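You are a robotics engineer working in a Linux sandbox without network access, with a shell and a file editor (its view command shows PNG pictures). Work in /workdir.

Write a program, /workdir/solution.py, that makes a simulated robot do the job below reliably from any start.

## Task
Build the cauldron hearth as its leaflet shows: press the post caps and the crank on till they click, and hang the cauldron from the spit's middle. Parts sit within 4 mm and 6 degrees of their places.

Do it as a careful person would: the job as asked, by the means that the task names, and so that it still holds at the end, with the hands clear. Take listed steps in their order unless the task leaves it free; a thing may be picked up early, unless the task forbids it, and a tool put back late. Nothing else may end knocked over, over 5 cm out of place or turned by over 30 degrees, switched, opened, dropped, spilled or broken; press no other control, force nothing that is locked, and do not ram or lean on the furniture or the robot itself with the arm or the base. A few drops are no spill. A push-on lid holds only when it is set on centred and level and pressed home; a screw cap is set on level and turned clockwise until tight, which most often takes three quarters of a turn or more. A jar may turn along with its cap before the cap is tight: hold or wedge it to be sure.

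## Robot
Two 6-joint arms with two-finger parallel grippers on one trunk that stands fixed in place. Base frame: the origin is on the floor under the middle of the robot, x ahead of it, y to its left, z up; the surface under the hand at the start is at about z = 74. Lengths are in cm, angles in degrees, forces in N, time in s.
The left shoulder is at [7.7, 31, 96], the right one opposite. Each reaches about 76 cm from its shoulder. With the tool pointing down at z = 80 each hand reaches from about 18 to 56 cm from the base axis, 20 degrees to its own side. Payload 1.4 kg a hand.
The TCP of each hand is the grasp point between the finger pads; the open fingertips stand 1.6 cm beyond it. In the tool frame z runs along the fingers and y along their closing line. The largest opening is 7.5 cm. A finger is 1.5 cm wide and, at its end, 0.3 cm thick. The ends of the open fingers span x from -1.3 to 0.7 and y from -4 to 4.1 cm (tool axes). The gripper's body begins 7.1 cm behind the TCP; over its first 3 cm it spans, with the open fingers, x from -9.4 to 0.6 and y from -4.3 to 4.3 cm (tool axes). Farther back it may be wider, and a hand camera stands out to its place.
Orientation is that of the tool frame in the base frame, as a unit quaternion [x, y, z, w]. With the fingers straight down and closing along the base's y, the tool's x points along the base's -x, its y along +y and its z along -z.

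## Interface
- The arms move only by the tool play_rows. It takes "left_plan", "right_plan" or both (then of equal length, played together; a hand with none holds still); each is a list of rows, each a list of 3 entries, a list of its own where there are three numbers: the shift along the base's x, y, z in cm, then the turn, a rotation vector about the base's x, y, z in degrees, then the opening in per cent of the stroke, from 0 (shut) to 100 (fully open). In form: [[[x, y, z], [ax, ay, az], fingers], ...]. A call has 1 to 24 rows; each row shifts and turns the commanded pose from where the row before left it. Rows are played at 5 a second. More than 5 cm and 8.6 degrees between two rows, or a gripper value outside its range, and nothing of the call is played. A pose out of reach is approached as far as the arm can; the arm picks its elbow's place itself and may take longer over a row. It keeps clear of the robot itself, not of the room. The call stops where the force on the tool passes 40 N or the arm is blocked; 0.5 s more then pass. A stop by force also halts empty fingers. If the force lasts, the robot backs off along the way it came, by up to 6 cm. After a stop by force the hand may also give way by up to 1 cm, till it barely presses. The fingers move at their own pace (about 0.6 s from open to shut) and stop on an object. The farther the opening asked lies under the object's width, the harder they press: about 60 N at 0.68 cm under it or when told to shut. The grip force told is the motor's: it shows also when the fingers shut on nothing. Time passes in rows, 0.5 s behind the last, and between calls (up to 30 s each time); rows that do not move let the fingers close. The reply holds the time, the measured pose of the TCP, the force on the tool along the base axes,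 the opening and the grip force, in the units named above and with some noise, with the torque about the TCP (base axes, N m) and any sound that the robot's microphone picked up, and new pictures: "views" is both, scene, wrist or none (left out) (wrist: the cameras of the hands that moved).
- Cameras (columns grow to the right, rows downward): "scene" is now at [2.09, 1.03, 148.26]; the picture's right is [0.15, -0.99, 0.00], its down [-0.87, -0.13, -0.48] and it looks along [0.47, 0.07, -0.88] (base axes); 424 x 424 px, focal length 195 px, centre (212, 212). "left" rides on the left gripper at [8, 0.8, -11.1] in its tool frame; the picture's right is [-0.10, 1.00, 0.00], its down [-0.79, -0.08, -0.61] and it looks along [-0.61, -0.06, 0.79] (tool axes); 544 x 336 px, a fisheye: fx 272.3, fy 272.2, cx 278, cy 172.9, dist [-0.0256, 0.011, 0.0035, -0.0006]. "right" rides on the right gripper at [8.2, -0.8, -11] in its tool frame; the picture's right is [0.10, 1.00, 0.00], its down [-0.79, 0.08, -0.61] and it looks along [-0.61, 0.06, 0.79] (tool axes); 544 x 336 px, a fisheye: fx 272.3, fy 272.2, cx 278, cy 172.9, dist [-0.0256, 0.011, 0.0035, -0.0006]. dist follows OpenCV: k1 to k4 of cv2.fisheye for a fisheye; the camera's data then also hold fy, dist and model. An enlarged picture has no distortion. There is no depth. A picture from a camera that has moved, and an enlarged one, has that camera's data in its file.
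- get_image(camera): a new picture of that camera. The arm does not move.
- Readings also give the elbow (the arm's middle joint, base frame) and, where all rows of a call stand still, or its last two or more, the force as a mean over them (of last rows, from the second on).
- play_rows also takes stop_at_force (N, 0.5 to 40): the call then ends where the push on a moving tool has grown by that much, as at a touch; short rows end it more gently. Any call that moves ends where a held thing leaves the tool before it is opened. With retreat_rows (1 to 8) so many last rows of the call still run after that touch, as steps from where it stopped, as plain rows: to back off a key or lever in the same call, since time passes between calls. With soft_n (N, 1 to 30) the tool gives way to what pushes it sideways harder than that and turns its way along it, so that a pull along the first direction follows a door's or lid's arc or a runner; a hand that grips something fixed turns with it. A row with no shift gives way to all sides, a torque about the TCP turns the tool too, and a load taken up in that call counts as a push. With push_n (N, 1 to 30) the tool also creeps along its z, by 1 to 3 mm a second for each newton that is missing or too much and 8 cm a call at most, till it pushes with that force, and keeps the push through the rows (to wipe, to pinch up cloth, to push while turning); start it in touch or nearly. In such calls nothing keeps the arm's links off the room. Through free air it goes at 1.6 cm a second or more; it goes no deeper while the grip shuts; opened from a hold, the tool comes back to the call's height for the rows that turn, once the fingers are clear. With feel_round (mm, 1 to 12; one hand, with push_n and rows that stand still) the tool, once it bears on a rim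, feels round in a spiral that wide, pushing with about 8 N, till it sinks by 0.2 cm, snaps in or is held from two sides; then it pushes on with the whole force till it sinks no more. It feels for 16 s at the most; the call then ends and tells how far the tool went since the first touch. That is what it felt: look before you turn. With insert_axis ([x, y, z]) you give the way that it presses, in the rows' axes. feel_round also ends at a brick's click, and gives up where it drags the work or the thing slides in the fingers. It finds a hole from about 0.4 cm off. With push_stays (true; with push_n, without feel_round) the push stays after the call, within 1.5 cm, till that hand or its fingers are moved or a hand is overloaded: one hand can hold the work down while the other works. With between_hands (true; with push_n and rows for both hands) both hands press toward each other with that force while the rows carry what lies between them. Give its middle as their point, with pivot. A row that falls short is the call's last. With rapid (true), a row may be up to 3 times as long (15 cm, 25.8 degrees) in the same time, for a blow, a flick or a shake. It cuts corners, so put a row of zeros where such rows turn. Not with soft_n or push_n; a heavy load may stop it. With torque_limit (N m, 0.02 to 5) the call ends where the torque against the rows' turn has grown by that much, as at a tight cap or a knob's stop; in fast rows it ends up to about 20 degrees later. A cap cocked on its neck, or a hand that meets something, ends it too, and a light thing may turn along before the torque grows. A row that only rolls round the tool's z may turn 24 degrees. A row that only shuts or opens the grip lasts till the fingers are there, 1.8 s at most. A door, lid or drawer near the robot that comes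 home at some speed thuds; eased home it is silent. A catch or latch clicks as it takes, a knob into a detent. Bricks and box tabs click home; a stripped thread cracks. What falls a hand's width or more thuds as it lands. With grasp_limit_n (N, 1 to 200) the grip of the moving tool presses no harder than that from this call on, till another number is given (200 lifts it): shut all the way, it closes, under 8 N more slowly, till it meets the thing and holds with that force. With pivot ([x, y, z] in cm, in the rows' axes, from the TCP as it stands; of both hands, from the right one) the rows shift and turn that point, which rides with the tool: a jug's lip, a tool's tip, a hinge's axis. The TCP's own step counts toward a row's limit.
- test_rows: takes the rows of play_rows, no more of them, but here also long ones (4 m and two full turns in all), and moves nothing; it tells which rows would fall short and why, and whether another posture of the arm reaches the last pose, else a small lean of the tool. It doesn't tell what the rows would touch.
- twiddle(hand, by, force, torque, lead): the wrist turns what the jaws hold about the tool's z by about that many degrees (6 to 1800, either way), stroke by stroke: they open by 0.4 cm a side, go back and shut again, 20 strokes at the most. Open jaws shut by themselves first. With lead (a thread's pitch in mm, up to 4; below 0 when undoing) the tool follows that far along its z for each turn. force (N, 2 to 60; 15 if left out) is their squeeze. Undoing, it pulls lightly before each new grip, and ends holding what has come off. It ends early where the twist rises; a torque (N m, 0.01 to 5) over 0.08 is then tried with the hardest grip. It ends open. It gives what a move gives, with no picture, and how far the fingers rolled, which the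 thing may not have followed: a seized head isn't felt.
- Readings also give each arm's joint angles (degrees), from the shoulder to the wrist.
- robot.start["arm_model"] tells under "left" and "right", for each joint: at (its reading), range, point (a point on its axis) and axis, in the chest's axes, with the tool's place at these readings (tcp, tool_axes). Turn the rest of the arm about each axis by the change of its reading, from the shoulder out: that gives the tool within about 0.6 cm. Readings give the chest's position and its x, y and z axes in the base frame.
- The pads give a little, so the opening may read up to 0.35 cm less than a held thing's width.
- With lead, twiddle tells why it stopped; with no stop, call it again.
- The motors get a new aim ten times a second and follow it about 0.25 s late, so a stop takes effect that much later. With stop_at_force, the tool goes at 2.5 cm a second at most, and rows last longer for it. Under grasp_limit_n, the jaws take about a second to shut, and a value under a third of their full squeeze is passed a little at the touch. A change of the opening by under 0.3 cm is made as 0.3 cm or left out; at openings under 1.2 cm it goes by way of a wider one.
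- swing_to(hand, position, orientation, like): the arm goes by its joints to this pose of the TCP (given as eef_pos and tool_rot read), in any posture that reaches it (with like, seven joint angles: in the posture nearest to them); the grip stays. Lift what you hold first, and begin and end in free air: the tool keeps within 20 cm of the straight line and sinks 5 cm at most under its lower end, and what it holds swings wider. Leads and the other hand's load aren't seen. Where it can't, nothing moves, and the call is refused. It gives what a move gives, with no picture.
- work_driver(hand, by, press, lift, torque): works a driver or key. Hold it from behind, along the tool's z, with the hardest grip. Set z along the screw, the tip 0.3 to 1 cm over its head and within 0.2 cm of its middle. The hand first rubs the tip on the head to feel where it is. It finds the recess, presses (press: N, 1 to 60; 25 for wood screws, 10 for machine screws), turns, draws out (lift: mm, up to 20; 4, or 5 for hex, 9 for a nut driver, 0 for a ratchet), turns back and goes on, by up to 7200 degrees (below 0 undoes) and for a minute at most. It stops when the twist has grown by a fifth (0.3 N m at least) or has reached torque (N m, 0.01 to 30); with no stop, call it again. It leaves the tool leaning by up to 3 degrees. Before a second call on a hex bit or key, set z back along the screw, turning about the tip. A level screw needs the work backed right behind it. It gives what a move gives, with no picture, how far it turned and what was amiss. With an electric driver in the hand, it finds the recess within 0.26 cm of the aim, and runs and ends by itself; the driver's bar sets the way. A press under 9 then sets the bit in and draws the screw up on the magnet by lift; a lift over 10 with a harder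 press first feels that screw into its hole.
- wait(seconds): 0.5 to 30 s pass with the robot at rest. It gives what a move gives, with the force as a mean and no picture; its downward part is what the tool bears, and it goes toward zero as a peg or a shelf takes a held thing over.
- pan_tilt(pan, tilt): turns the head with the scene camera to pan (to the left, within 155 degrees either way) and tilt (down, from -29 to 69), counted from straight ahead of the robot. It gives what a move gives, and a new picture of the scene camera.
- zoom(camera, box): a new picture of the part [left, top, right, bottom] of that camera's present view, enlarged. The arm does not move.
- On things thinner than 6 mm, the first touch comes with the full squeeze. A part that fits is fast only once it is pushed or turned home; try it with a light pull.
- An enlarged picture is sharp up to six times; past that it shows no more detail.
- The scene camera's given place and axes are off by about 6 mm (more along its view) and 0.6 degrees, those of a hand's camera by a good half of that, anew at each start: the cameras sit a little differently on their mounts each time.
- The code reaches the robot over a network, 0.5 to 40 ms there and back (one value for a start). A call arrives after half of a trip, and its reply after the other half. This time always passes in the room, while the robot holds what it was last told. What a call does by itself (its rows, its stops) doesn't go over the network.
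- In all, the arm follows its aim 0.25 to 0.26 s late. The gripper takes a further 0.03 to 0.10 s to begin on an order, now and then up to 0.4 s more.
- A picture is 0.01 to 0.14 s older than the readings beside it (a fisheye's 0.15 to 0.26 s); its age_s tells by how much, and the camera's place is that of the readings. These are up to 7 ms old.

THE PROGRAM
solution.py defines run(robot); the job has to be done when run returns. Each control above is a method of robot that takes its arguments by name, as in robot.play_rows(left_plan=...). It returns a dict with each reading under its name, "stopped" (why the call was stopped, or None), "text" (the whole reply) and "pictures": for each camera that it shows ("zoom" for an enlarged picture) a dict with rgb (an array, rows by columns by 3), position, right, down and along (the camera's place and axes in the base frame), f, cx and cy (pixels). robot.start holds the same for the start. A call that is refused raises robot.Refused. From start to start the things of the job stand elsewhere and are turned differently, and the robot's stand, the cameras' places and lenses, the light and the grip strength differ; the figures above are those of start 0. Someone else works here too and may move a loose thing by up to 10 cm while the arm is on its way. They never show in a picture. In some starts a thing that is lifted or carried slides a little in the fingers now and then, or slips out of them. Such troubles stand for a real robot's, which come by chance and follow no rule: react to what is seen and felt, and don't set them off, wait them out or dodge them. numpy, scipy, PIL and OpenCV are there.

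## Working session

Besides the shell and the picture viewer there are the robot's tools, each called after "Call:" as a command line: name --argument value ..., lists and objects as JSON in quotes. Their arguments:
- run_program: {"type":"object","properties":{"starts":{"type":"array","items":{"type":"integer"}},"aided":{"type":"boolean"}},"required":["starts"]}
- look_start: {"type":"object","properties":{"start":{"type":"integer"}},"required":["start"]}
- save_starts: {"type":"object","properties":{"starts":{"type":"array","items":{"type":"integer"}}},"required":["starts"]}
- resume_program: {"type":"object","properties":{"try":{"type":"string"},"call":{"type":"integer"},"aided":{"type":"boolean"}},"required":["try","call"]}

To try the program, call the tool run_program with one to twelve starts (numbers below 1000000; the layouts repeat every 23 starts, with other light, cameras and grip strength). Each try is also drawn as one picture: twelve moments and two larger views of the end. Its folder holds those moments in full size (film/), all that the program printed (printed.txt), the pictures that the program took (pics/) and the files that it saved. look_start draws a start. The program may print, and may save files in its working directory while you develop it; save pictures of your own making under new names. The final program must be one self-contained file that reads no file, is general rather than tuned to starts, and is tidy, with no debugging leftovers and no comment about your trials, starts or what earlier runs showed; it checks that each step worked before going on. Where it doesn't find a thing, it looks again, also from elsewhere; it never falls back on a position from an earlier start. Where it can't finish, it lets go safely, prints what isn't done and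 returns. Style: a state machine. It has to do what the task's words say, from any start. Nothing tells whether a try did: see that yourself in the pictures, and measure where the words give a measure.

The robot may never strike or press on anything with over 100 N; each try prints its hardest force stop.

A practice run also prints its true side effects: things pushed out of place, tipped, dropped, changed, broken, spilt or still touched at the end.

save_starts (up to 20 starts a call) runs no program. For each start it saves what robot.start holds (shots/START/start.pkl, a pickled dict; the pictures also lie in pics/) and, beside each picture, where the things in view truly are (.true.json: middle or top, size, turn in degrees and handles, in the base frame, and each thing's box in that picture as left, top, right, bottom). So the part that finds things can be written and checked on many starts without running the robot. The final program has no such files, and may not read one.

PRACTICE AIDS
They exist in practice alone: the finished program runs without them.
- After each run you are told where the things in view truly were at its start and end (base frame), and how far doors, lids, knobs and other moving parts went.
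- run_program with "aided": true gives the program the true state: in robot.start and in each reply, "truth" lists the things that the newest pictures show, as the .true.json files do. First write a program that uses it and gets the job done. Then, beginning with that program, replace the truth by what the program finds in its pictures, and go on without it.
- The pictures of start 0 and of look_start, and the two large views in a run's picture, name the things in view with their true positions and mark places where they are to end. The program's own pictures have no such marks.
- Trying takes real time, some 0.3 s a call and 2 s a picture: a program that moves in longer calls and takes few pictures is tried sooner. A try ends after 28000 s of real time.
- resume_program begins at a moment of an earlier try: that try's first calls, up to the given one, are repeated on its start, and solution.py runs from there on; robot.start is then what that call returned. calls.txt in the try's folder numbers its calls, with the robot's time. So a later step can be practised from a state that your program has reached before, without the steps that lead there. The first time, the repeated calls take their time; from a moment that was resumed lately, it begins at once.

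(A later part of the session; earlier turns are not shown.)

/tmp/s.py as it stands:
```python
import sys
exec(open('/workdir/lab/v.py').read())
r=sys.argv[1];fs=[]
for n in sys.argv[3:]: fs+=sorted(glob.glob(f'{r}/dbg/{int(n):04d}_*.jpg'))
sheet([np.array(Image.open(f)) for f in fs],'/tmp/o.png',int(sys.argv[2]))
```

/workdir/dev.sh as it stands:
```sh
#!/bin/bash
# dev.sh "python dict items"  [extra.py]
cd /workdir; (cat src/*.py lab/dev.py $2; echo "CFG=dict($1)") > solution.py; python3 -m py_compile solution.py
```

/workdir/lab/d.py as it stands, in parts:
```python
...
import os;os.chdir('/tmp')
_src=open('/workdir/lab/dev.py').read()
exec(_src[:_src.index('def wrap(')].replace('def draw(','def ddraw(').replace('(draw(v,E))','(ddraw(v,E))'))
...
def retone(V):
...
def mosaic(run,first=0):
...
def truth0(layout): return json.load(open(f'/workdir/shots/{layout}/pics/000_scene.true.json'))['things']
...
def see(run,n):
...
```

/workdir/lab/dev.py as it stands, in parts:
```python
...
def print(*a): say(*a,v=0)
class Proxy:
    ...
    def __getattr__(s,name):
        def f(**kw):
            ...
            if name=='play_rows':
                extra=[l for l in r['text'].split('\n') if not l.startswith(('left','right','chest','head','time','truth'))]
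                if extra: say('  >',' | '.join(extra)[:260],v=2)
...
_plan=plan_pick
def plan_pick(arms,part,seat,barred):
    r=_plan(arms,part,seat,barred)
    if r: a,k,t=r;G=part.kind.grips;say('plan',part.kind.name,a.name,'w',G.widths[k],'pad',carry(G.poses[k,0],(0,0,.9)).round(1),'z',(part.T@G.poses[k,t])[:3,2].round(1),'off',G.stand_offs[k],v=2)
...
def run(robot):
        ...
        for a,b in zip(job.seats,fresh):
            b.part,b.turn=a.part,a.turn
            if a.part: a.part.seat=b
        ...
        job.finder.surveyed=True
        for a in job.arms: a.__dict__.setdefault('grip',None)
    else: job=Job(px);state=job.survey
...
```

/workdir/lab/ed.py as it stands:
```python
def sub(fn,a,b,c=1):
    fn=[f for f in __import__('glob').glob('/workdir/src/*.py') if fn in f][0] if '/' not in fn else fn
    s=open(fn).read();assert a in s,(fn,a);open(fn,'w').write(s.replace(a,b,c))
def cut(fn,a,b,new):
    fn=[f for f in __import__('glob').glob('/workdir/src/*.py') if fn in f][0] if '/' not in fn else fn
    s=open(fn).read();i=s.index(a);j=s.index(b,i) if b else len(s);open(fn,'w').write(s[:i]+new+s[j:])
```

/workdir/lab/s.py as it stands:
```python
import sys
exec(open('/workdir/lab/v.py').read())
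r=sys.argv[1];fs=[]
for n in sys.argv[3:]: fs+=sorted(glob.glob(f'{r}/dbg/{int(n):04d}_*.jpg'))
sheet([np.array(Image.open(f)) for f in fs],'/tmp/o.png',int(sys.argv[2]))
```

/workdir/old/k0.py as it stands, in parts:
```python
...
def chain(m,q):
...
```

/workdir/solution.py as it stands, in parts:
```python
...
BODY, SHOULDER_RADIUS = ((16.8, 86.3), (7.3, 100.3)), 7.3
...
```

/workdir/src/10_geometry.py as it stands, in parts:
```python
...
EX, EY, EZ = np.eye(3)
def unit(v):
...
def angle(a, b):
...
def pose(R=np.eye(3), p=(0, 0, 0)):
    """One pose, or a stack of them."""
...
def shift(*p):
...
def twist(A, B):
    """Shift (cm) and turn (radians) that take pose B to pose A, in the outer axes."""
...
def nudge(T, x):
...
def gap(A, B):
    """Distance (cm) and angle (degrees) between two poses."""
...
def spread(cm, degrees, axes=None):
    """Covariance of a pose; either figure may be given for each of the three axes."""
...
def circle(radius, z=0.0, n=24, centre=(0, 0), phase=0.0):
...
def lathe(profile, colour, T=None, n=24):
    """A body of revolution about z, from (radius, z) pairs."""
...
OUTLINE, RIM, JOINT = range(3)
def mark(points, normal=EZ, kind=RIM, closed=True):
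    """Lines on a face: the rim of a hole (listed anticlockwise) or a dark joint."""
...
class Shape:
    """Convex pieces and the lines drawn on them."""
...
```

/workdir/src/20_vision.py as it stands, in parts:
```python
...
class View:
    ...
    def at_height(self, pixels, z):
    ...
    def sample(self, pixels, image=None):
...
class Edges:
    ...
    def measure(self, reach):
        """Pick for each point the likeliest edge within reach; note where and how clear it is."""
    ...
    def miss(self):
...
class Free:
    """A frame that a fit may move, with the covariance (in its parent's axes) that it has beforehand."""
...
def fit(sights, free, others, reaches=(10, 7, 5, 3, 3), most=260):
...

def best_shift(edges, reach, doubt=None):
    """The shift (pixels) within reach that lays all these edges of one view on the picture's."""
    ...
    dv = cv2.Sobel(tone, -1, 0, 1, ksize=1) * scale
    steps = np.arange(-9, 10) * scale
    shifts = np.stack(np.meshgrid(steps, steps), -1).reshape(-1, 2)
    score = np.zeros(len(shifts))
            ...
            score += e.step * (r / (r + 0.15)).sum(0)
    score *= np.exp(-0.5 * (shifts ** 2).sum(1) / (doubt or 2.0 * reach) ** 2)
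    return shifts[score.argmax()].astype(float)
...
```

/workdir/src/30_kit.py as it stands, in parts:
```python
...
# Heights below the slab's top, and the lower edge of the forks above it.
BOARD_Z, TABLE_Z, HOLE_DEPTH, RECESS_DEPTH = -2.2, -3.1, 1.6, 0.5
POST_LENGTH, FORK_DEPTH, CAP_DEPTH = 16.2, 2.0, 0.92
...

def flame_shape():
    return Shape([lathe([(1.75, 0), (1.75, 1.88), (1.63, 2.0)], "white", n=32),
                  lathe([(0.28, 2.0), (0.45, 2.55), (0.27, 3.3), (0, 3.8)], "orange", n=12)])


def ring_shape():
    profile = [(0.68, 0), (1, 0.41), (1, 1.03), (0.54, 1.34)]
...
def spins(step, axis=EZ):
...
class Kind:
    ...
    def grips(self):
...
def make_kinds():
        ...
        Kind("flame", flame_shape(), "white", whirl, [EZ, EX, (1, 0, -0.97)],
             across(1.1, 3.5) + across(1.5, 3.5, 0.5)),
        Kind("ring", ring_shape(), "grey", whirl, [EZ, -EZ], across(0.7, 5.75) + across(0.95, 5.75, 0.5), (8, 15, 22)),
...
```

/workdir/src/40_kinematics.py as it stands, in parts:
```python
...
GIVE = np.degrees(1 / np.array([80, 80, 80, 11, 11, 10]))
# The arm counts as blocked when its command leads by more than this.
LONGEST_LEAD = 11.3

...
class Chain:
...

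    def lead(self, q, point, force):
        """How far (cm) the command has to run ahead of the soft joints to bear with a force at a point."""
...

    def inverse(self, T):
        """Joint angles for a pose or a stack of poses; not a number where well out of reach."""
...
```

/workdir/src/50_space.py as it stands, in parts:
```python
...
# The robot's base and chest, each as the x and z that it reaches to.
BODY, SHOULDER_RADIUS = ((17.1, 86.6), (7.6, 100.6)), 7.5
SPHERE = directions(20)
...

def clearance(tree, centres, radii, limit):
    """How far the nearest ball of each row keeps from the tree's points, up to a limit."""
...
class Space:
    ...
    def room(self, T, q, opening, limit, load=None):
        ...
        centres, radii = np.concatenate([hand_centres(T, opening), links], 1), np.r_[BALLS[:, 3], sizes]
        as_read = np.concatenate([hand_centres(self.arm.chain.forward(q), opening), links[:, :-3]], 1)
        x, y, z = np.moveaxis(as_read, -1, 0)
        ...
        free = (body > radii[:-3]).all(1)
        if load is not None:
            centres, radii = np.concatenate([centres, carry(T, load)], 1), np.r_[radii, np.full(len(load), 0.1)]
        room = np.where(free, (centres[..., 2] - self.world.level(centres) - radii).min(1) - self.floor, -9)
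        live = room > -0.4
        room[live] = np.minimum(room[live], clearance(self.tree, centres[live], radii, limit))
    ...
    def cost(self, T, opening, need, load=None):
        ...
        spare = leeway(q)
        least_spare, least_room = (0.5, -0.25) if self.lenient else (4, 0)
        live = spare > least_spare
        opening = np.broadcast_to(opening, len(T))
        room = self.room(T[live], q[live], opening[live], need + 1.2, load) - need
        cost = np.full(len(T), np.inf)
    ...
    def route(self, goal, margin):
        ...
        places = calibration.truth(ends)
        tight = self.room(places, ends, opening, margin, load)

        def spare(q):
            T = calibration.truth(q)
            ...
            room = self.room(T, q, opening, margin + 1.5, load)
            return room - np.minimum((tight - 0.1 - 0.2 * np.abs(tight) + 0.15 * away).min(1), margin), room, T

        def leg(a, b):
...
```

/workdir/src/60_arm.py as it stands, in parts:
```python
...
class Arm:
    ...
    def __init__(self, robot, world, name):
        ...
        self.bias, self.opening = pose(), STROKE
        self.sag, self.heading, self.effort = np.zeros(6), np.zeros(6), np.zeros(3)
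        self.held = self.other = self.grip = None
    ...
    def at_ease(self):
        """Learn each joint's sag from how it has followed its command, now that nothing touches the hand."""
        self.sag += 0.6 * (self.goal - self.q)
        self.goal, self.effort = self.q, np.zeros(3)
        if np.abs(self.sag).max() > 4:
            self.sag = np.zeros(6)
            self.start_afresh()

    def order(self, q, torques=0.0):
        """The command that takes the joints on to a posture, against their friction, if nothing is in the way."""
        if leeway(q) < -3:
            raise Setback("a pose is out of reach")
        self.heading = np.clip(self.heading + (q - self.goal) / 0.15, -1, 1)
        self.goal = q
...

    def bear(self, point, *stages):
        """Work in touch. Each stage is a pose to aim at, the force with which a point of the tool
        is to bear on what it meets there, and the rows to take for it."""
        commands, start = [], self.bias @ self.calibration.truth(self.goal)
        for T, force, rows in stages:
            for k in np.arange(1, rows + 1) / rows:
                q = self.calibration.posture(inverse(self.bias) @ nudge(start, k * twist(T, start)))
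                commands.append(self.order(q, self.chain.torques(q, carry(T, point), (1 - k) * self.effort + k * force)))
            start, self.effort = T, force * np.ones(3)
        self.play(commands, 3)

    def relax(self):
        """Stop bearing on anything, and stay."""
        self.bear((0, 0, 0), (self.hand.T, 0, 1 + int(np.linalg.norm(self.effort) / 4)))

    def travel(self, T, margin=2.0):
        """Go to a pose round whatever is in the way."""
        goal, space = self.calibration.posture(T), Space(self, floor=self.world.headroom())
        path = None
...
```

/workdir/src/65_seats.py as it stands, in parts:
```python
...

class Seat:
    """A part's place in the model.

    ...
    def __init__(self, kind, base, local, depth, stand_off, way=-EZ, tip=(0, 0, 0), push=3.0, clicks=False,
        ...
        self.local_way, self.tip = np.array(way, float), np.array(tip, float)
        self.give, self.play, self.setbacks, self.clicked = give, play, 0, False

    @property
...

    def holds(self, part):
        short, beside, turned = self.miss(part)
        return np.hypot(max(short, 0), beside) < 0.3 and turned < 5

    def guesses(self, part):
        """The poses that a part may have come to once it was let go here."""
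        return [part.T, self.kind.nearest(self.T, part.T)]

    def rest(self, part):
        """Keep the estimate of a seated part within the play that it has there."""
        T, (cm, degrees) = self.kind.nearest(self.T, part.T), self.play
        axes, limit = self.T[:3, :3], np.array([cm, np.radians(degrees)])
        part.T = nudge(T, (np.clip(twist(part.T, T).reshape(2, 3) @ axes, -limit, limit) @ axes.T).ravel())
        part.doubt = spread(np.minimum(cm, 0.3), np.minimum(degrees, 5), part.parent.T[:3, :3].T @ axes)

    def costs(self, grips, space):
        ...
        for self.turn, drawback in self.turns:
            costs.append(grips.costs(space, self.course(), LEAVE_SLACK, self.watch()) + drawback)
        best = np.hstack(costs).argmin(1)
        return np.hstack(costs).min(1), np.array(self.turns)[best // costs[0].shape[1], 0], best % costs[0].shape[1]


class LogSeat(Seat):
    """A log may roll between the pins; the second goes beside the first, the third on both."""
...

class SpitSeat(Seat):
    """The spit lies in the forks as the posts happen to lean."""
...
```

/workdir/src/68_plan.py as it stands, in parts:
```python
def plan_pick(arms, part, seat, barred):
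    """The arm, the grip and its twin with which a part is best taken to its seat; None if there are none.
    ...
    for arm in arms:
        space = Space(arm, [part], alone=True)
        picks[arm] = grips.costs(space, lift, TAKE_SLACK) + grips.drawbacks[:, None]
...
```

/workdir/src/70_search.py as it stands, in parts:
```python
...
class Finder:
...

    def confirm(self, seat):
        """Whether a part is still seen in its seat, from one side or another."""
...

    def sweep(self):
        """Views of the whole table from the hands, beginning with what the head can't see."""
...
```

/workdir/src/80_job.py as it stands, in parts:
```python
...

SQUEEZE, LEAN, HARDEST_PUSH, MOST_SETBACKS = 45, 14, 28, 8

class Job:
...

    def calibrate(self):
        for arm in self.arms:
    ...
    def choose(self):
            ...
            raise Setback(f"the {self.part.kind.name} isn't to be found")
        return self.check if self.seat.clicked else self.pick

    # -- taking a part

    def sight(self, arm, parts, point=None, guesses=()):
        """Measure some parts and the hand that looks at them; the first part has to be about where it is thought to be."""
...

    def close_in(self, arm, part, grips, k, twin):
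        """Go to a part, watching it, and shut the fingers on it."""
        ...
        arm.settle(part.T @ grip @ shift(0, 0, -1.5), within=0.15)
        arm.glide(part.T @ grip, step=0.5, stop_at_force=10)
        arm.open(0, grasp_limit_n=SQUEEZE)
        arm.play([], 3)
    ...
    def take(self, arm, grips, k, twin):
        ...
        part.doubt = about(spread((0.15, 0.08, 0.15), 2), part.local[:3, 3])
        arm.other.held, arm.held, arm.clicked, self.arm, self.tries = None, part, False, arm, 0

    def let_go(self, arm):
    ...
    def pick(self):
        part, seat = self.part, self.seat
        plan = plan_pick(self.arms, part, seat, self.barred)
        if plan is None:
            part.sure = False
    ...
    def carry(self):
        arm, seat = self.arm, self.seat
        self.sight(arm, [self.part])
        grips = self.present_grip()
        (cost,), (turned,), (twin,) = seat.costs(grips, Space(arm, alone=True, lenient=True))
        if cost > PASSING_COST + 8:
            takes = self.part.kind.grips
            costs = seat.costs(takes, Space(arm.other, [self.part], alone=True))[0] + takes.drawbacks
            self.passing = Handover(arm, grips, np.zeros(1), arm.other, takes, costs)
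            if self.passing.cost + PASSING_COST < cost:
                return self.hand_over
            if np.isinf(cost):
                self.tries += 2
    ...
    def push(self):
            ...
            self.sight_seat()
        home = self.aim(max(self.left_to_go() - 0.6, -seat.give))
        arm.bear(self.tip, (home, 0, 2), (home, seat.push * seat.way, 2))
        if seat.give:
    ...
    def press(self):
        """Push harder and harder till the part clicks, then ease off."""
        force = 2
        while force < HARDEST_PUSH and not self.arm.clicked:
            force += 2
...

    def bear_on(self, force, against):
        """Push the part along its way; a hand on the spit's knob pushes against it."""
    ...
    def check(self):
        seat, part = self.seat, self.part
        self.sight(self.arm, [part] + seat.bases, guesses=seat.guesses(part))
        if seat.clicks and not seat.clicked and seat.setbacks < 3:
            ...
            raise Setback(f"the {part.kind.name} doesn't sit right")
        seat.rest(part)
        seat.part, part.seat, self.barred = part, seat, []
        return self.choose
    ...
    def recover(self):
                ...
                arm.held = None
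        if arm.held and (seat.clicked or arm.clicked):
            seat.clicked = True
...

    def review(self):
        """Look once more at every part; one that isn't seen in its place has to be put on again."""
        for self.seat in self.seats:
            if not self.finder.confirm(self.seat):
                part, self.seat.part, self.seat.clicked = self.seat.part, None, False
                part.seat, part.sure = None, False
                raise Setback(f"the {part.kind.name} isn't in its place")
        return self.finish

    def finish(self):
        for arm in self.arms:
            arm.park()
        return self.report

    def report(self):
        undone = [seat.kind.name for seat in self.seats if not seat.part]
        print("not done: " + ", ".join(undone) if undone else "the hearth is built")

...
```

```bash
cd /workdir; cat > /tmp/e.py <<'E'
exec(open('/workdir/lab/ed.py').read())
sub('60_','''        self.sag += 0.6 * (self.goal - self.q)
        self.goal, self.effort = self.q, np.zeros(3)
        if np.abs(self.sag).max() > 4:
            self.sag = np.zeros(6)
            self.start_afresh()
''','''        cm, degrees = gap(self.chain.forward(self.goal), self.reading)
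        if cm > 2 or degrees > 5:
            self.start_afresh()
        self.sag = np.clip(self.sag + 0.6 * (self.goal - self.q), -2, 2)
        self.goal, self.effort = self.q, np.zeros(3)
''')
sub('50_','((17.1, 86.6), (7.6, 100.6)), 7.5','((16.5, 86.0), (7.0, 100.0)), 7.0')
cut('50_','        as_read = np.concatenate','        if load is not None:\n            centres','')
sub('50_','''        room = np.where(free, (centres[..., 2] - self.world.level(centres) - radii).min(1) - self.floor, -9)
''','''        room = (centres[..., 2] - self.world.level(centres) - radii).min(1) - self.floor
''')
sub('50_','''def clearance(tree''','''def off_body(chain, q, opening):
    """How far the robot, by its own readings, has the hand and the wrist from its body in a stack of postures."""
    links, sizes = arm_balls(chain, q)
    x, y, z = np.moveaxis(np.concatenate([hand_centres(chain.forward(q), opening), links[:, :-3]], 1), -1, 0)
    body = np.linalg.norm([x - chain.foot[0], y - chain.foot[1], np.maximum(z - chain.foot[2], 0)], axis=0) - SHOULDER_RADIUS
    for front, top in BODY:
        body = np.minimum(body, np.hypot(np.maximum(x - front, 0), np.maximum(z - top, 0)))
    return (body - np.r_[BALLS[:, 3], sizes[:-3]]).min(1)


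def clearance(tree''')
sub('50_','''        least_spare, least_room = (0.5, -0.25) if self.lenient else (4, 0)
        live = spare > least_spare
        opening = np.broadcast_to(opening, len(T))
''','''        least_spare, least_room, least_off = (0.5, -0.25, 0.1) if self.lenient else (4, 0, 0.6)
        live = spare > least_spare
        opening = np.broadcast_to(opening, len(T))
        live[live] = off_body(self.arm.chain, q[live], opening[live]) > least_off
''')
sub('50_','''        tight = self.room(places, ends, opening, margin, load)
''','''        tight = self.room(places, ends, opening, margin, load)
        least_off = min(off_body(arm.chain, ends, opening).min() - 0.1, 0.5)
''')
sub('50_','''            return room - np.minimum((tight - 0.1 - 0.2 * np.abs(tight) + 0.15 * away).min(1), margin), room, T
''','''            need = np.minimum((tight - 0.1 - 0.2 * np.abs(tight) + 0.15 * away).min(1), margin)
            return np.minimum(room - need, off_body(arm.chain, q, opening) - least_off), room, T
''')
# flame and log marks
cut('30_','def flame_shape','def ring_shape','''def flame_shape():
    return Shape([lathe([(1.75, 0), (1.75, 1.85), (1.6, 2.0)], "white", n=32),
                  lathe([(0.28, 2.0), (0.45, 2.55), (0.27, 3.3), (0, 3.8)], "orange", n=12)], mark(circle(1.59, 2.0)))


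''')
E
python3 /tmp/e.py; cat > lab/scale.py <<'E'
# re-run refine on the dumps of a kind, from the true position; prints ray bias by state
exec(open('/workdir/lab/d.py').read())
import sys,collections
def dumps(kind,runs):
    out=[]
    for r in runs:
        for l in open(f'/workdir/runs/{r}/full.txt'):
            if f' see {kind} [' in l and ' e [' in l:
                n=int(l.split()[0]);f=f'/workdir/runs/{r}/see/{n:04d}.pkl'
                if os.path.exists(f): out.append((r,n,f))
    return sorted(set(out))
def trial(kind,runs,shape=None,states=('check','insert','review')):
    S=collections.defaultdict(list)
    for r,n,f in dumps(kind,runs):
        arm,V,parts,t,off,st=load(f,None,K)
        if st not in states: continue
        retone(V);p=parts[0]
        if shape: p.shape=shape
        p.doubt=p.doubt+spread(0.3,0.1);b=arm.refine(V,parts)
        e=p.middle+off-t['centre'];ray=p.middle-(arm.hand.T@arm.calibration.mount)[:3,3]
        if b[0]>0.6 and np.linalg.norm(e)<1: S[st].append((100*e@ray/(ray@ray),b[1],np.linalg.norm(e)))
    return ' | '.join('%s n%d ray %.1f+-%.1f sup %.2f e %.2f'%(k,len(a),np.median(a[:,0]),a[:,0].std(),a[:,1].mean(),np.median(a[:,2])) for k,a in ((k,np.array(v)) for k,v in S.items()))
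R=['028_start%d'%s for s in (23,28,32,27)]
E
cat > /tmp/t.py <<'E'
exec(open('/workdir/lab/scale.py').read())
print(trial('flame',R))
for r,ri,tip,w in ((1.75,1.62,3.8,.45),(1.75,1.59,3.8,.48),(1.73,1.59,3.85,.47)):
    sh=Shape([lathe([(r, 0), (r, 1.85), (ri+.01, 2.0)], "white", n=32),lathe([(0.28, 2.0), (w, 2.55), (w*.6, 3.3), (0, tip)], "orange", n=12)], mark(circle(ri, 2.0)))
    print(r,ri,tip,w,trial('flame',R,sh))
E
python3 /tmp/t.py
```

```text
0 insert n15 ray -0.0+-0.4 sup 0.66 e 0.09 | check n8 ray -2.3+-0.4 sup 0.75 e 0.40 | review n4 ray -1.8+-0.1 sup 0.65 e 0.47
0 1.75 1.62 3.80 0.45 insert n15 ray 0.2+-0.4 sup 0.73 e 0.08 | check n8 ray -2.1+-0.4 sup 0.75 e 0.37 | review n4 ray -1.6+-0.1 sup 0.66 e 0.43
0 1.75 1.59 3.80 0.48 insert n15 ray 0.2+-0.4 sup 0.69 e 0.07 | check n8 ray -2.2+-0.3 sup 0.75 e 0.39 | review n4 ray -1.6+-0.1 sup 0.63 e 0.41
0 1.73 1.59 3.85 0.47 insert n15 ray -0.2+-0.4 sup 0.68 e 0.09 | check n8 ray -3.2+-0.3 sup 0.74 e 0.56 | review n4 ray -2.5+-0.1 sup 0.65 e 0.65
```

```bash
cd /workdir; cat > /tmp/t.py <<'E'
exec(open('/workdir/lab/d.py').read())
arm,V,parts,t,off=see('028_start32',116);v=V[0];W=arm.world
fit([(v,W.slab)],[Free(arm.hand,v.doubt)],W.things(),(12,8,5,3,3))
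c=np.array(t['centre'])-off;print(carry(inverse(W.slab.T),c),carry(inverse(W.slab.T),v.camera.T[:3,3]))
def circ(P):
    A=np.c_[2*P[:,:2],np.ones(len(P))];s=np.linalg.lstsq(A,(P[:,:2]**2).sum(1),rcond=None)[0];return s[:2],np.sqrt(s[2]+s[:2]@s[:2])
top=np.array([(277,452),(300,402),(349,362),(415,344),(491,345),(557,370),(600,412),(612,464),(277,496)])
low=np.array([(262,432),(288,382),(341,340),(415,320),(494,321),(568,344),(612,390),(627,439),(617,495),(583,537),(537,566),(405,587),(336,568),(291,534),(263,485)])
base=np.array([(287,287),(322,258),(371,232),(500,228),(571,256)])
for name,P,Z in (('top',top,(1.5,1.6,1.7)),('low',low,(1.3,1.4,1.5,1.6)),('base',base,(0,))):
    for z in Z:
        Q=carry(inverse(W.slab.T),v.at_height((P+.5)/1.6-.5,77.1+z));cc,r=circ(Q);print(name,z,cc,round(r,3),np.linalg.norm(Q[:,:2]-cc,axis=1).std().round(3))
for z in (3.1,3.2,3.3,3.4): print('tip',z,carry(inverse(W.slab.T),v.at_height((np.array([454,614])+.5)/1.6-.5,77.1+z)))
E
python3 /tmp/t.py
```

```text
0 [2.8 -0.01 1.3] [-7.8 6.58 13.93]
0 top 1.50 [2.66 0.09] 1.63 0.01
0 top 1.60 [2.58 0.14] 1.61 0.01
0 top 1.70 [2.49 0.19] 1.60 0.01
0 low 1.30 [2.73 0.06] 1.80 0.01
0 low 1.40 [2.65 0.12] 1.79 0.01
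0 low 1.50 [2.57 0.17] 1.77 0.01
0 low 1.60 [2.48 0.22] 1.76 0.01
0 base 0 [2.83 0.04] 1.92 0.01
0 tip 3.10 [[2.85 -0.02 3.1]]
0 tip 3.20 [[2.75 0.04 3.2]]
0 tip 3.30 [[2.65 0.1 3.3]]
0 tip 3.40 [[2.55 0.16 3.4]]
```

```bash
cd /workdir; cat > /tmp/e.py <<'E'
exec(open('/workdir/lab/ed.py').read())
cut('30_','def flame_shape','def ring_shape','''def flame_shape():
    return Shape([lathe([(1.785, 0), (1.785, 1.83), (1.635, 1.98)], "white", n=32),
                  lathe([(0.28, 1.98), (0.47, 2.53), (0.28, 3.3), (0, 3.8)], "orange", n=12)], mark(circle(1.635, 1.98)))


''')
sub('30_','-2.2, -3.1, 1.6, 0.5','-2.2, -3.1, 1.6, 0.6')
sub('30_','across(1.1, 3.5) + across(1.5, 3.5, 0.5)','across(1.2, 3.55) + across(1.5, 3.55, 0.5)')
E
python3 /tmp/e.py; cat > /tmp/t.py <<'E'
exec(open('/workdir/lab/scale.py').read())
print(trial('flame',R))
print(trial('log',R))
for r,h,c in ((.7,2.7,.6),(.71,2.7,.62),):
  sh=Shape([lathe([(c, -h), (r, -h+.08), (r, h-.08), (c, h)], "bark")],[m for z in (-h,h) for m in mark(circle(c,z,16),np.sign(z)*EZ)])
  print(r,h,c,trial('log',R,sh))
E
python3 /tmp/t.py
```

```text
0 insert n15 ray 1.1+-0.3 sup 0.79 e 0.18 | check n8 ray -0.3+-0.3 sup 0.76 e 0.06 | review n4 ray -0.1+-0.1 sup 0.66 e 0.06
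0 insert n27 ray 0.5+-0.8 sup 0.96 e 0.10 | check n11 ray -1.0+-0.5 sup 0.94 e 0.17 | review n2 ray -0.6+-0.1 sup 0.94 e 0.12
0 0.70 2.70 0.60 insert n27 ray 0.5+-0.8 sup 0.96 e 0.11 | check n11 ray -1.0+-0.8 sup 0.92 e 0.18 | review n2 ray -0.2+-0.2 sup 0.94 e 0.08
0 0.71 2.70 0.62 insert n27 ray 1.7+-1.4 sup 0.96 e 0.26 | check n11 ray -0.7+-0.7 sup 0.93 e 0.15 | review n2 ray 0.4+-0.1 sup 0.93 e 0.09
```

```bash
cd /workdir; cat > /tmp/t.py <<'E'
exec(open('/workdir/lab/scale.py').read())
for c,h,mk in ((.12,1.98,0),(.12,1.98,1),(.06,1.98,0),(.0,1.98,0)):
    sh=Shape([lathe([(1.785-c, 0),(1.785,c+1e-3), (1.785, h-.15), (1.635, h)], "white", n=32),lathe([(0.28, h), (.47, 2.53), (.28, 3.3), (0, 3.8)], "orange", n=12)], mark(circle(1.635, h)) if mk else ())
    print(c,h,mk,trial('flame',R,sh))
E
python3 /tmp/t.py
```

```text
0 0.12 1.98 0 insert n15 ray -0.5+-0.4 sup 0.85 e 0.09 | check n8 ray -0.3+-0.3 sup 0.95 e 0.07 | review n4 ray 0.1+-0.1 sup 0.95 e 0.07
0 0.12 1.98 1 insert n15 ray -0.7+-0.4 sup 0.81 e 0.12 | check n8 ray -0.2+-0.3 sup 0.76 e 0.05 | review n4 ray -0.1+-0.1 sup 0.66 e 0.06
0 0.06 1.98 0 insert n15 ray 0.3+-0.4 sup 0.85 e 0.09 | check n8 ray -0.3+-0.3 sup 0.95 e 0.07 | review n4 ray 0.1+-0.1 sup 0.95 e 0.07
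0 0.00 1.98 0 insert n15 ray 1.2+-0.4 sup 0.83 e 0.18 | check n8 ray -0.3+-0.3 sup 0.95 e 0.06 | review n4 ray 0.1+-0.1 sup 0.95 e 0.07
```

```bash
cd /workdir; cat > /tmp/e.py <<'E'
exec(open('/workdir/lab/ed.py').read())
cut('30_','def flame_shape','def ring_shape','''def flame_shape():
    return Shape([lathe([(1.7, 0), (1.785, 0.085), (1.785, 1.83), (1.635, 1.98)], "white", n=32),
                  lathe([(0.28, 1.98), (0.47, 2.53), (0.28, 3.3), (0, 3.8)], "orange", n=12)])


''')
cut('40_','    def lead(self','    def inverse(self','''    def strength(self, q, point, way):
        """The force with which the hand can bear along a way before its command leads too far."""
        lead = GIVE * self.torques(q, point, way)
        cm = np.linalg.norm((self.forward(q + lead) - self.forward(q))[..., :3, 3], axis=-1)
        return np.minimum(LONGEST_LEAD[0] / cm, LONGEST_LEAD[1] / np.abs(lead).max(-1))

''')
sub('40_','''# The arm counts as blocked when its command leads by more than this.
LONGEST_LEAD = 11.3''','''# The arm counts as blocked when its command leads by more than this (cm at the tool, degrees at a joint).
LONGEST_LEAD = 10.8, 14.0''')
# seats
sub('65_','''    def holds(self, part):
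        short, beside, turned = self.miss(part)
        return np.hypot(max(short, 0), beside) < 0.3 and turned < 5
''','''    def holds(self, part, slack=0.3):
        short, beside, turned = self.miss(part)
        return np.hypot(max(short, 0), beside) < slack and turned < 17 * slack
''')
sub('65_','''            costs.append(grips.costs(space, self.course(), LEAVE_SLACK, self.watch()) + drawback)
''','''            costs.append(grips.costs(space, self.course(), LEAVE_SLACK, self.watch()) + drawback)
            if self.clicks:
                q = space.arm.calibration.posture(self.T @ grips.poses)
                strain = np.nan_to_num(FIRM_PUSH / space.arm.chain.strength(q, self.T[:3, 3], self.way))
                costs[-1] += 30 * np.maximum(strain - 0.7, 0) ** 2
''')
sub('65_','''class Seat:
''','''FIRM_PUSH, HARDEST_PUSH = 17, 28


class Seat:
''')
cut('65_','''    def guesses(self, part):
        return [self.base.T @ shift(x''','class SpitSeat','''    def guesses(self, part):
        return super().guesses(part) if self.below else [self.base.T @ shift(x, 0, 0) @ self.local for x in (0.7, 0, -0.7)]

    def holds(self, part, slack=0.3):
        x, y, z = np.abs(part.local[:3, 3] - carry(inverse(self.base.T), self.T[:3, 3]))
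        roll, skew = (0.1, 0) if self.below else (1.4, 15)
        return x < slack + roll and y < 0.75 * slack and z < slack and self.miss(part)[2] < 17 * slack + skew


''')
sub('65_','''    def guesses(self, part):
        return [part.T @ pose(R) for R in spins(15)]
''','''    def guesses(self, part):
        return [part.T @ pose(R) for R in spins(15)]

    def holds(self, part, slack=0.3):
        """Whether it is on, whichever way it points."""
        short, beside, _ = self.miss(part)
        return np.hypot(max(short, 0), beside) < slack and angle(part.T[:3, 2], self.way) < 17 * slack
''')
# sight moves to the arm
cut('80_','    def sight(self, arm','    def close_in','')
sub('60_','''    def calibrate(self):''','''    def measure(self, views, parts, guesses=()):
        """Settle where some parts are, and the hand that sees them; tells whether the first of them is there."""
        part, before = parts[0], parts[0].local
        if len(guesses):
            self.refit(views, part, guesses, part.doubt)
        backing = self.refine(views, parts)[1]
        if backing < 0.6 and part is self.held:
            backing = self.regain(views, before)
        for seated in parts:
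            if seated.seat:
                seated.seat.rest(seated)
        part.sure = backing > 0.4
        return part.sure

    def sight(self, parts, point=None, guesses=()):
        """Look at a part, and at a point if that is away from it; the part has to be about where it is thought to be."""
        part = parts[0]
        views = [self.look(part.middle, part.shape.radius + 1.5)]
        if point is not None and np.linalg.norm(point - part.middle) + part.shape.radius > 5:
            views.insert(0, self.look(point, 3.5))
        if not self.measure(views, parts, guesses):
            raise Setback(f"the {part.kind.name} isn't where it was")

    def calibrate(self):''')
s=open('/workdir/src/80_job.py').read()
import re
s=re.sub(r'self\.sight\((arm|giver|self\.arm), ',r'\1.sight(',s)
open('/workdir/src/80_job.py','w').write(s)
cut('70_','    def confirm(self','    def sweep','''    def confirm(self, seat, part, slack, arm=None):
        """Whether a part is seen to sit in its seat: by a hand that is there already, or from one side or another."""
        views, radius = [], part.shape.radius + 1.5
        for _ in range(3):
            if arm and not views:
                views.append(arm.look(part.middle, radius))
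            else:
                views.append(self.peer(part.middle, radius, 13.5 + radius, part, views))
                part.doubt = part.doubt + spread(0.1, 1.5)
            arm = next(arm for arm in self.arms if arm.name == views[-1].source)
            if arm.measure(views[-1:], [part] + seat.bases, seat.guesses(part)) and seat.holds(part, slack):
                return True
        return False

''')
sub('80_','SQUEEZE, LEAN, HARDEST_PUSH, MOST_SETBACKS = 45, 14, 28, 8','SQUEEZE, LEAN, MOST_SETBACKS = 45, 14, 8')
sub('80_','''        return self.check if self.seat.clicked else self.pick
''','''        placed = self.seat.holds(self.part) and (self.seat.clicked or not self.seat.clicks)
        return self.check if placed else self.pick
''')
sub('80_','''        arm.glide(part.T @ grip, step=0.5, stop_at_force=10)
''','''        arm.settle(part.T @ grip, within=0.2, stop_at_force=10)
''')
sub('80_','''        arm.other.held, arm.held, arm.clicked, self.arm, self.tries = None, part, False, arm, 0
''','''        arm.other.held, arm.held, self.arm, self.tries = None, part, arm, 0
        self.world.clicked = False
''')
sub('80_','''        home = self.aim(max(self.left_to_go() - 0.6, -seat.give))
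''','''        if isinstance(seat, LogSeat):
            arm.settle(self.aim(0.1), self.tip, 0.08, seat.way)
            return self.release
        home = self.aim(max(self.left_to_go() - 0.6, -seat.give))
''')
cut('80_','''        force = 2
        while force <''','    def bear_on','''        arm, seat = self.arm, self.seat
        force, most = 2, min(arm.chain.strength(arm.q, seat.T[:3, 3], seat.way), HARDEST_PUSH)
        while force < most and not self.world.clicked:
            force = min(force + 2, most)
            self.bear_on(force, force + 1)
        seat.clicked |= self.world.clicked
        for force in np.arange(force - 2, -3, -3):
            self.bear_on(max(force, 0), max(force - 1, 0))
        return self.release

''')
cut('80_','''        self.sight(self.arm, [part] + seat.bases, guesses''' if 0 else '''        self.arm.sight([part] + seat.bases, guesses''','''        seat.rest(part)
        seat.part, part.seat''','''        near = np.linalg.norm(self.arm.hand.T[:3, 3] - part.middle) < 15
        if not self.finder.confirm(seat, part, 0.3, self.arm if near else None):
            seat.clicked = False
            raise Setback(f"the {part.kind.name} doesn't sit right")
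        if seat.clicks and not seat.clicked and seat.setbacks < 3:
            raise Setback(f"the {part.kind.name} hasn't clicked")
        if isinstance(seat, CrankSeat):
            seat.turn, seat.clicked = 0, True
            if seat.miss(part)[2] > 3.5:
                return self.swing
''')
sub('80_','''        if arm.held and (seat.clicked or arm.clicked):''','''        if arm.held and (seat.clicked or seat.clicks and self.world.clicked):''')
cut('80_','    def review(self)','    def finish','''    def review(self):
        """Look once more at every part that bears no other; one that has left its place has to be put on again."""
        bases = [base for seat in self.seats for base in seat.bases]
        for self.seat in self.seats:
            seat, part = self.seat, self.seat.part
            if part not in bases:
                seat.part = part.seat = None
                if not self.finder.confirm(seat, part, 0.4):
                    seat.clicked = False
                    raise Setback(f"the {part.kind.name} has left its place")
                if seat.miss(part)[2] > 5 and isinstance(seat, CrankSeat):
                    raise Setback("the crank has turned")
                seat.rest(part)
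                seat.part, part.seat = part, seat
        return self.finish

''')
sub('68_','def plan_pick(arms, part, seat, barred):','def plan_pick(arms, part, seat, barred, lenient):')
sub('68_','space = Space(arm, [part], alone=True)','space = Space(arm, [part], alone=True, lenient=lenient)')
sub('80_','''        plan = plan_pick(self.arms, part, seat, self.barred)
''','''        plan = plan_pick(self.arms, part, seat, self.barred, False) or plan_pick(self.arms, part, seat, self.barred, True)
''')
sub('/workdir/lab/dev.py','def plan_pick(arms,part,seat,barred):\n    r=_plan(arms,part,seat,barred)','def plan_pick(arms,part,seat,*more):\n    r=_plan(arms,part,seat,*more)')
sub('/workdir/lab/dev.py',"if not l.startswith(('left','right','chest','head','time','truth'))]","if not l.startswith(('left_','right_','chest','head','time','truth','stops so far')) and 'joints allow' not in l]")
E
python3 /tmp/e.py; grep -n "clicked\|self.tries" src/80_job.py | cut -c1-150; sed -n '/def check/,/def recover/p' src/80_job.py
```

```text
17:        self.barred, self.tries = [], 0
58:        placed = self.seat.holds(self.part) and (self.seat.clicked or not self.seat.clicks)
88:        arm.other.held, arm.held, self.arm, self.tries = None, part, arm, 0
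89:        self.world.clicked = False
134:                self.tries += 2
262:        while force < most and not self.world.clicked:
265:        seat.clicked |= self.world.clicked
310:            seat.clicked = False
312:        if seat.clicks and not seat.clicked and seat.setbacks < 3:
313:            raise Setback(f"the {part.kind.name} hasn't clicked")
315:            seat.turn, seat.clicked = 0, True
327:        self.tries += 1
334:        if arm.held and (seat.clicked or seat.clicks and self.world.clicked):
335:            seat.clicked = True
352:        return self.carry if self.tries < 2 and seat.setbacks < MOST_SETBACKS else self.set_down
386:                    seat.clicked = False
    def check(self):
        seat, part = self.seat, self.part
        near = np.linalg.norm(self.arm.hand.T[:3, 3] - part.middle) < 15
        if not self.finder.confirm(seat, part, 0.3, self.arm if near else None):
            seat.clicked = False
            raise Setback(f"the {part.kind.name} doesn't sit right")
        if seat.clicks and not seat.clicked and seat.setbacks < 3:
            raise Setback(f"the {part.kind.name} hasn't clicked")
        if isinstance(seat, CrankSeat):
            seat.turn, seat.clicked = 0, True
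            if seat.miss(part)[2] > 3.5:
                return self.swing
        seat.rest(part)
        seat.part, part.seat, self.barred = part, seat, []
        return self.choose

    # -- setbacks and the end

    def recover(self):
```

```bash
cd /workdir; cat > /tmp/e.py <<'E'
exec(open('/workdir/lab/ed.py').read())
sub('65_','''        self.give, self.play, self.setbacks, self.clicked = give, play, 0, False
''','''        self.give, self.play, self.clicked = give, play, False
        self.setbacks = self.presses = self.swings = 0
''')
sub('80_','''        seat.clicked |= self.world.clicked
''','''        seat.presses += 1
        seat.clicked |= self.world.clicked
''')
sub('80_','not seat.clicked and seat.setbacks < 3:','not seat.clicked and seat.presses < 3:')
sub('80_','''            if seat.miss(part)[2] > 3.5:
                return self.swing
''','''            if seat.miss(part)[2] > 3.5 and seat.swings < 6:
                seat.swings += 1
                return self.swing
''')
sub('80_','''        self.tries += 1
        if arm.held:
            arm.play([], 3)
''','''        self.tries += 1
        while arm.effort.any() or arm.other.effort.any():
            max(self.arms, key=lambda a: np.linalg.norm(a.effort)).relax(4)
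        if arm.held:
            arm.play([], 3)
''')
sub('60_','''        if leeway(q) < -3:
''','''        if leeway(q) < -3:
            self.goal = self.q
''')
cut('60_','    def bear(self','    def travel','''    def bear(self, point, *stages):
        """Work in touch. Each stage is a pose to aim at, the force with which a point of the tool
        is to bear on what it meets there, and the rows to take for it."""
        commands, start, effort = [], self.bias @ self.calibration.truth(self.goal), self.effort
        for T, force, rows in stages:
            for k in np.arange(1, rows + 1) / rows:
                q = self.calibration.posture(inverse(self.bias) @ nudge(start, k * twist(T, start)))
                commands.append(self.order(q, self.chain.torques(q, carry(T, point), (1 - k) * effort + k * force)))
            start, effort = T, force * np.ones(3)
        self.effort, self.contact = effort, point
        self.play(commands, 3)

    def relax(self, by=np.inf):
        """Stay, and bear so many newtons less on whatever the hand meets."""
        force = np.linalg.norm(self.effort)
        self.bear(self.contact, (self.hand.T, unit(self.effort) * max(force - by, 0), 1 + int(min(force, by) / 4)))

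''')
sub('60_','self.sag, self.heading, self.effort = np.zeros(6), np.zeros(6), np.zeros(3)','self.sag, self.heading = np.zeros((2, 6))\n        self.effort, self.contact = np.zeros((2, 3))')
sub('/workdir/lab/dev.py',"for a in job.arms: a.__dict__.setdefault('grip',None)","for a in job.arms: a.__dict__.setdefault('grip',None);a.__dict__.setdefault('contact',np.zeros(3))\n        job.world.__dict__.setdefault('clicked',False)")
sub('/workdir/lab/dev.py',"b.part,b.turn=a.part,a.turn","b.part,b.turn,b.clicked=a.part,a.turn,a.clicked")
E
python3 /tmp/e.py; cat lab/fake.py | head -30; ./dev.sh "v=1"; cat > /tmp/t.py <<'E'
exec(open('/workdir/lab/d.py').read())
for run,n in (('028_start28',255),('028_start27',152),('028_start23',229)):
    arm,V,parts,t,off=see(run,n);h=arm.hand.T.copy();t0=time.time();print(np.array(arm.refine(V,parts)),np.array(gap(h,arm.hand.T)),parts[0].middle+off-t['centre'],time.time()-t0)
import glob
f=sorted(glob.glob('/workdir/runs/028_start32/ck/*choose*'))
for k in (-4,10,11,14):
  job=load(f[k],None,K)[0];job.seats=[s for s in job.seats];seat=[s for s in job.seats if not s.part][0];part=[p for p in job.world.parts if p.kind is seat.kind and not p.seat][0]
  t0=time.time();a,k,t=plan_pick(job.arms,part,seat,[],False);G=part.kind.grips;c,turn_,tw=seat.costs(G,Space(a,[part],alone=True));seat.turn=turn_[k]
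  H=seat.T@G.poses[k,tw[k]];print(part.kind.name,a.name,(part.T@G.poses[k,t])[:3,2],H[:3,2],turn_[k],c[k],a.chain.strength(a.calibration.posture(H),seat.T[:3,3],seat.way),time.time()-t0)
E
python3 /tmp/t.py
```

```text
import time
class FakeRobot:
    def __init__(s,n=0): s.start=pickle.load(open(f'/workdir/shots/{n}/start.pkl','rb'))
def fake(K,xy=(43.3,2)):
    W=World(K);W.slab.T=shift(*xy,77.1);r=FakeRobot();A=[Arm(r,W,n) for n in('left','right')];A[0].other,A[1].other=A[1],A[0]
    for a in A: put(a,pose(aim(20*a.side),(26,42*a.side,101)))
    return W,A,make_seats(W)
def put(a,T): a.q=a.chain.inverse(T);a.hand=Frame(T)
def ypr(R):
    z=R[:,2];return 'z%s x%s'%(z.round(2),R[:,0].round(1))
0 [0.97 0.91] [0.07 0.16] [-0.07 -0.09 0.03] 0.16
0 [0.16 0.75] [0.33 0.54] [-0.5 0.06 -0.58] 0.17
0 [0.82 0.71] [0.15 0.22] [1.32 0.26 0.2] 0.21
0 crank right [-0.15 0.89 -0.43] [0.34 0.87 -0.35] 45.00 3.54 31.19 10.79
0 post left [0.77 0. -0.64] [0.77 0. -0.64] 0.00 2.35 13.35 2.99
0 spit right [0.17 -0.25 -0.95] [0.7 0.18 -0.7] 0.00 2.42 13.02 5.06
0 big gear right [-0. -0. -1.] [0.5 -0. -0.87] 0.00 2.53 16.28 13.41
```

```bash
cd /workdir; python3 lab/s.py runs/028_start27 4 $(ls runs/028_start27/dbg | cut -c1-4 | awk '$1>=140 && $1<=152' | sort -u | tail -4) && awk '$1>=133 && $1<=152' runs/028_start27/full.txt | cut -c1-130
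```

```text
133 - carry 10s
135 see ring [0.87 0.75] h 0.16 p 0.04 0.2 e [0.06 0.01 -0.04] tilt 0.3/0 ray 0.4%
136 at [0.28 -0.19 2.9] [-0.1 -0.3 -0.] F [-0.4 0.5 0.1] w 5.74
138 see ring [0.89 0.78] h 0.05 p 0.05 0.2 e [0.07 -0.03 0.01] tilt 0.2/0 ray 0.4%
139 at [0.09 -0.07 2.23] [0.1 -0.1 0.] F [0.5 0. -0.] w 5.74
140 at [0.03 -0.08 2.14] [0. -0.1 -0.] F [-0.4 0.2 -0.5] w 5.74
141 at [0.04 -0.01 2.14] [0. -0.1 -0.] F [1.5 -0.8 -0.6] w 5.74
142 see ring [0.91 0.78] h 0.08 p 0.03 0.0 e [0. 0.03 0.03] tilt 0.1/0 ray -0.2%
143 at [0.03 0.04 2.03] [-0.2 -0. -0.] F [0.8 -0.7 -0.2] w 5.74
144 at [-0.09 0.09 0.68] [0.1 0.4 0.] F [-0.9 0.4 -0.1] w 5.74
144 - insert 8s
145 at [-0.11 0.06 -0.03] [0.2 0.3 0.] F [-0.7 0.4 0.9] w 5.74
146 at [-0.08 0.02 -0.02] [0.2 0.2 0.] F [0.2 -0.2 -0.4] w 5.74
147 see ring [0.19 0.71] h 0.38 p 0.03 0.2 e [-0.22 0.13 -0.31] tilt 0.6/0 ray -0.1%
148 at [-0.19 0.05 -0.31] [0.4 0.7 0.] F [-0.9 1. 2.6] w 5.74
148 - push 4s
149 at [-0.17 -0.05 -0.23] [0.5 0.5 0.] F [-0.6 0.9 -0.4] w 5.74
151 - release 2s
152 see ring [0.17 0.75] h 0.32 p 0.36 0.5 e [-0.5 0.07 -0.59] tilt 1.1/0 ray 0.5%
152 miss [-0.57 0.41 1.07]
152 setback: the ring doesn't sit right
152 - recover 0s
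152 - choose 0s
152 setback: no grip suits the ring
152 - recover 0s
```

View /tmp/o.png

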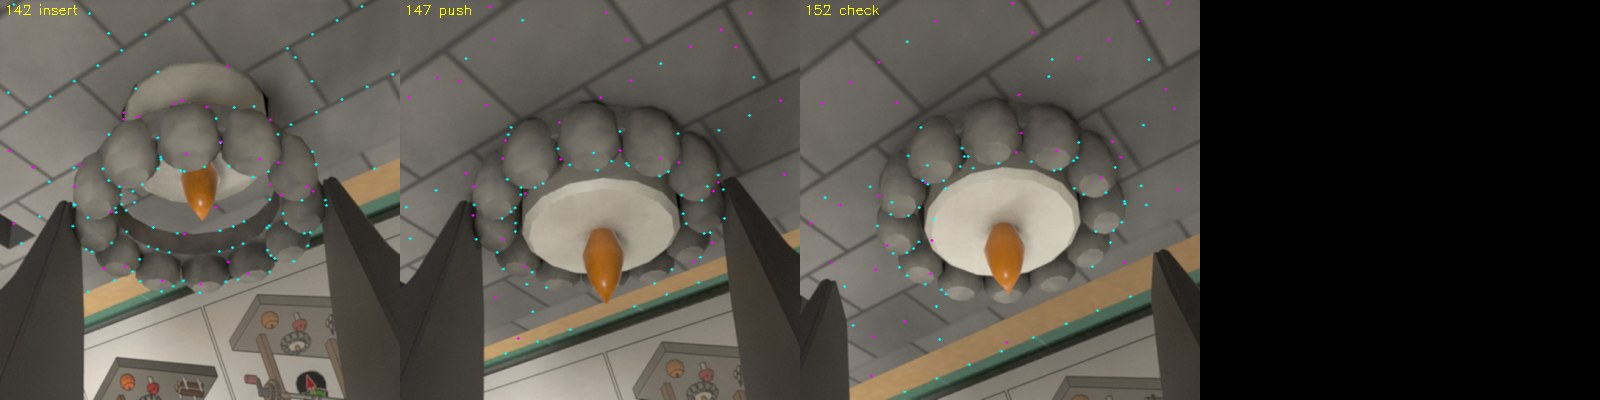

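```bash
cd /workdir; cat > /tmp/e.py <<'E'
exec(open('/workdir/lab/ed.py').read())
cut('20_','''    steps = np.arange(-9, 10) * scale
''','''    score *= np.exp''','''    groove = cv2.GaussianBlur(tone[..., 0], (0, 0), 2 * scale) - tone[..., 0]
    steps = np.arange(-9, 10) * scale
    shifts = np.stack(np.meshgrid(steps, steps), -1).reshape(-1, 2)
    score = np.zeros(len(shifts))
    for e in edges:
        grid, n = e.pixels[:, None] + shifts, e.normal[:, None, None]
        a, b = view.sample(grid, du), view.sample(grid, dv)
        across = np.linalg.norm(a * n[..., 0] + b * n[..., 1], axis=2)
        along = np.linalg.norm(a * n[..., 1] - b * n[..., 0], axis=2)
        r = np.maximum(np.where(e.kind[:, None] == JOINT, 3 * view.sample(grid, groove), across - along), 0)
        score += e.step * (r / (r + 0.15)).sum(0)
''')
sub('20_','def best_shift(edges, reach, doubt=None):','def best_shift(edges, reach):')
sub('20_','(doubt or 2.0 * reach)','(2.0 * reach)')
E
python3 /tmp/e.py; grep -n "best_shift(" src/*.py | cut -c1-120; cat > /tmp/t.py <<'E'
exec(open('/workdir/lab/d.py').read())
for run,n in (('028_start27',147),('028_start27',152)):
    arm,V,parts,t,off=see(run,n);h=arm.hand.T.copy();t0=time.time();print(np.array(arm.refine(V,parts)),np.array(gap(h,arm.hand.T)),parts[0].middle+off-t['centre'],time.time()-t0)
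for s in range(23,35):
    W=World(K);v=mosaic('/workdir/runs/013_start%d'%s);ok=W.find_slab(v);t=[t for t in truth0(s-23) if t['name']=='spit crank']
    print(ok,W.slab.T[:2,3]-(np.array(t[0]['centre'][:2])+(1.1,21)) if t else '',end='; ')
E
python3 /tmp/t.py | tr '\n' ' '
```

```text
src/20_vision.py:242:def best_shift(edges, reach):
src/35_world.py:125:                take_shift(edges, best_shift(edges, reach), free[0])
src/60_arm.py:205:                    pixels = best_shift([edges], 0.5 * view.f / np.linalg.norm(edges.world.mean(0) - v
src/60_arm.py:226:            take_shift(edges, best_shift(edges, 27), free)
src/60_arm.py:284:                    take_shift(edges, best_shift(edges, reach), free)
0 [0.91 0.7] [0.02 0.11] [0.02 0.02 -0. ] 0.10 0 [0.92 0.69] [0.37 0.59] [0. -0.01 -0.02] 0.17 Traceback (most recent call last):
  File "/tmp/t.py", line 6, in <module>
    print(ok,W.slab.T[:2,3]-(np.array(t[0]['centre'][:2])+(1.1,21)) if t else '',end='; ')
    ~~~~~^^^^^^^^^^^^^^^^^^^^^^^^^^^^^^^^^^^^^^^^^^^^^^^^^^^^^^^^^^^^^^^^^^^^^^^^^^^^^^^^^
TypeError: print() got an unexpected keyword argument 'end'
```

```bash
cd /workdir; sed -i "s/,end='; ')/)/" /tmp/t.py; python3 /tmp/t.py | tail -12 | tr '\n' ' '; ./dev.sh "v=1"
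```

```text
0 True [-1.5 -0.14] 0 True [-0.37 -1.03] 0 True [-0.52 -0.41] 0 True [0.71 0.03] 0 True [0.73 0.11] 0 True [-0.68 0.02] 0 True [-0.12 0.11] 0 True [1.15 0.42] 0 True [0.09 0.58] 0 True [0.19 -0.48] 0 True [-0.02 0.17] 0 True [0.72 0.03] 
```

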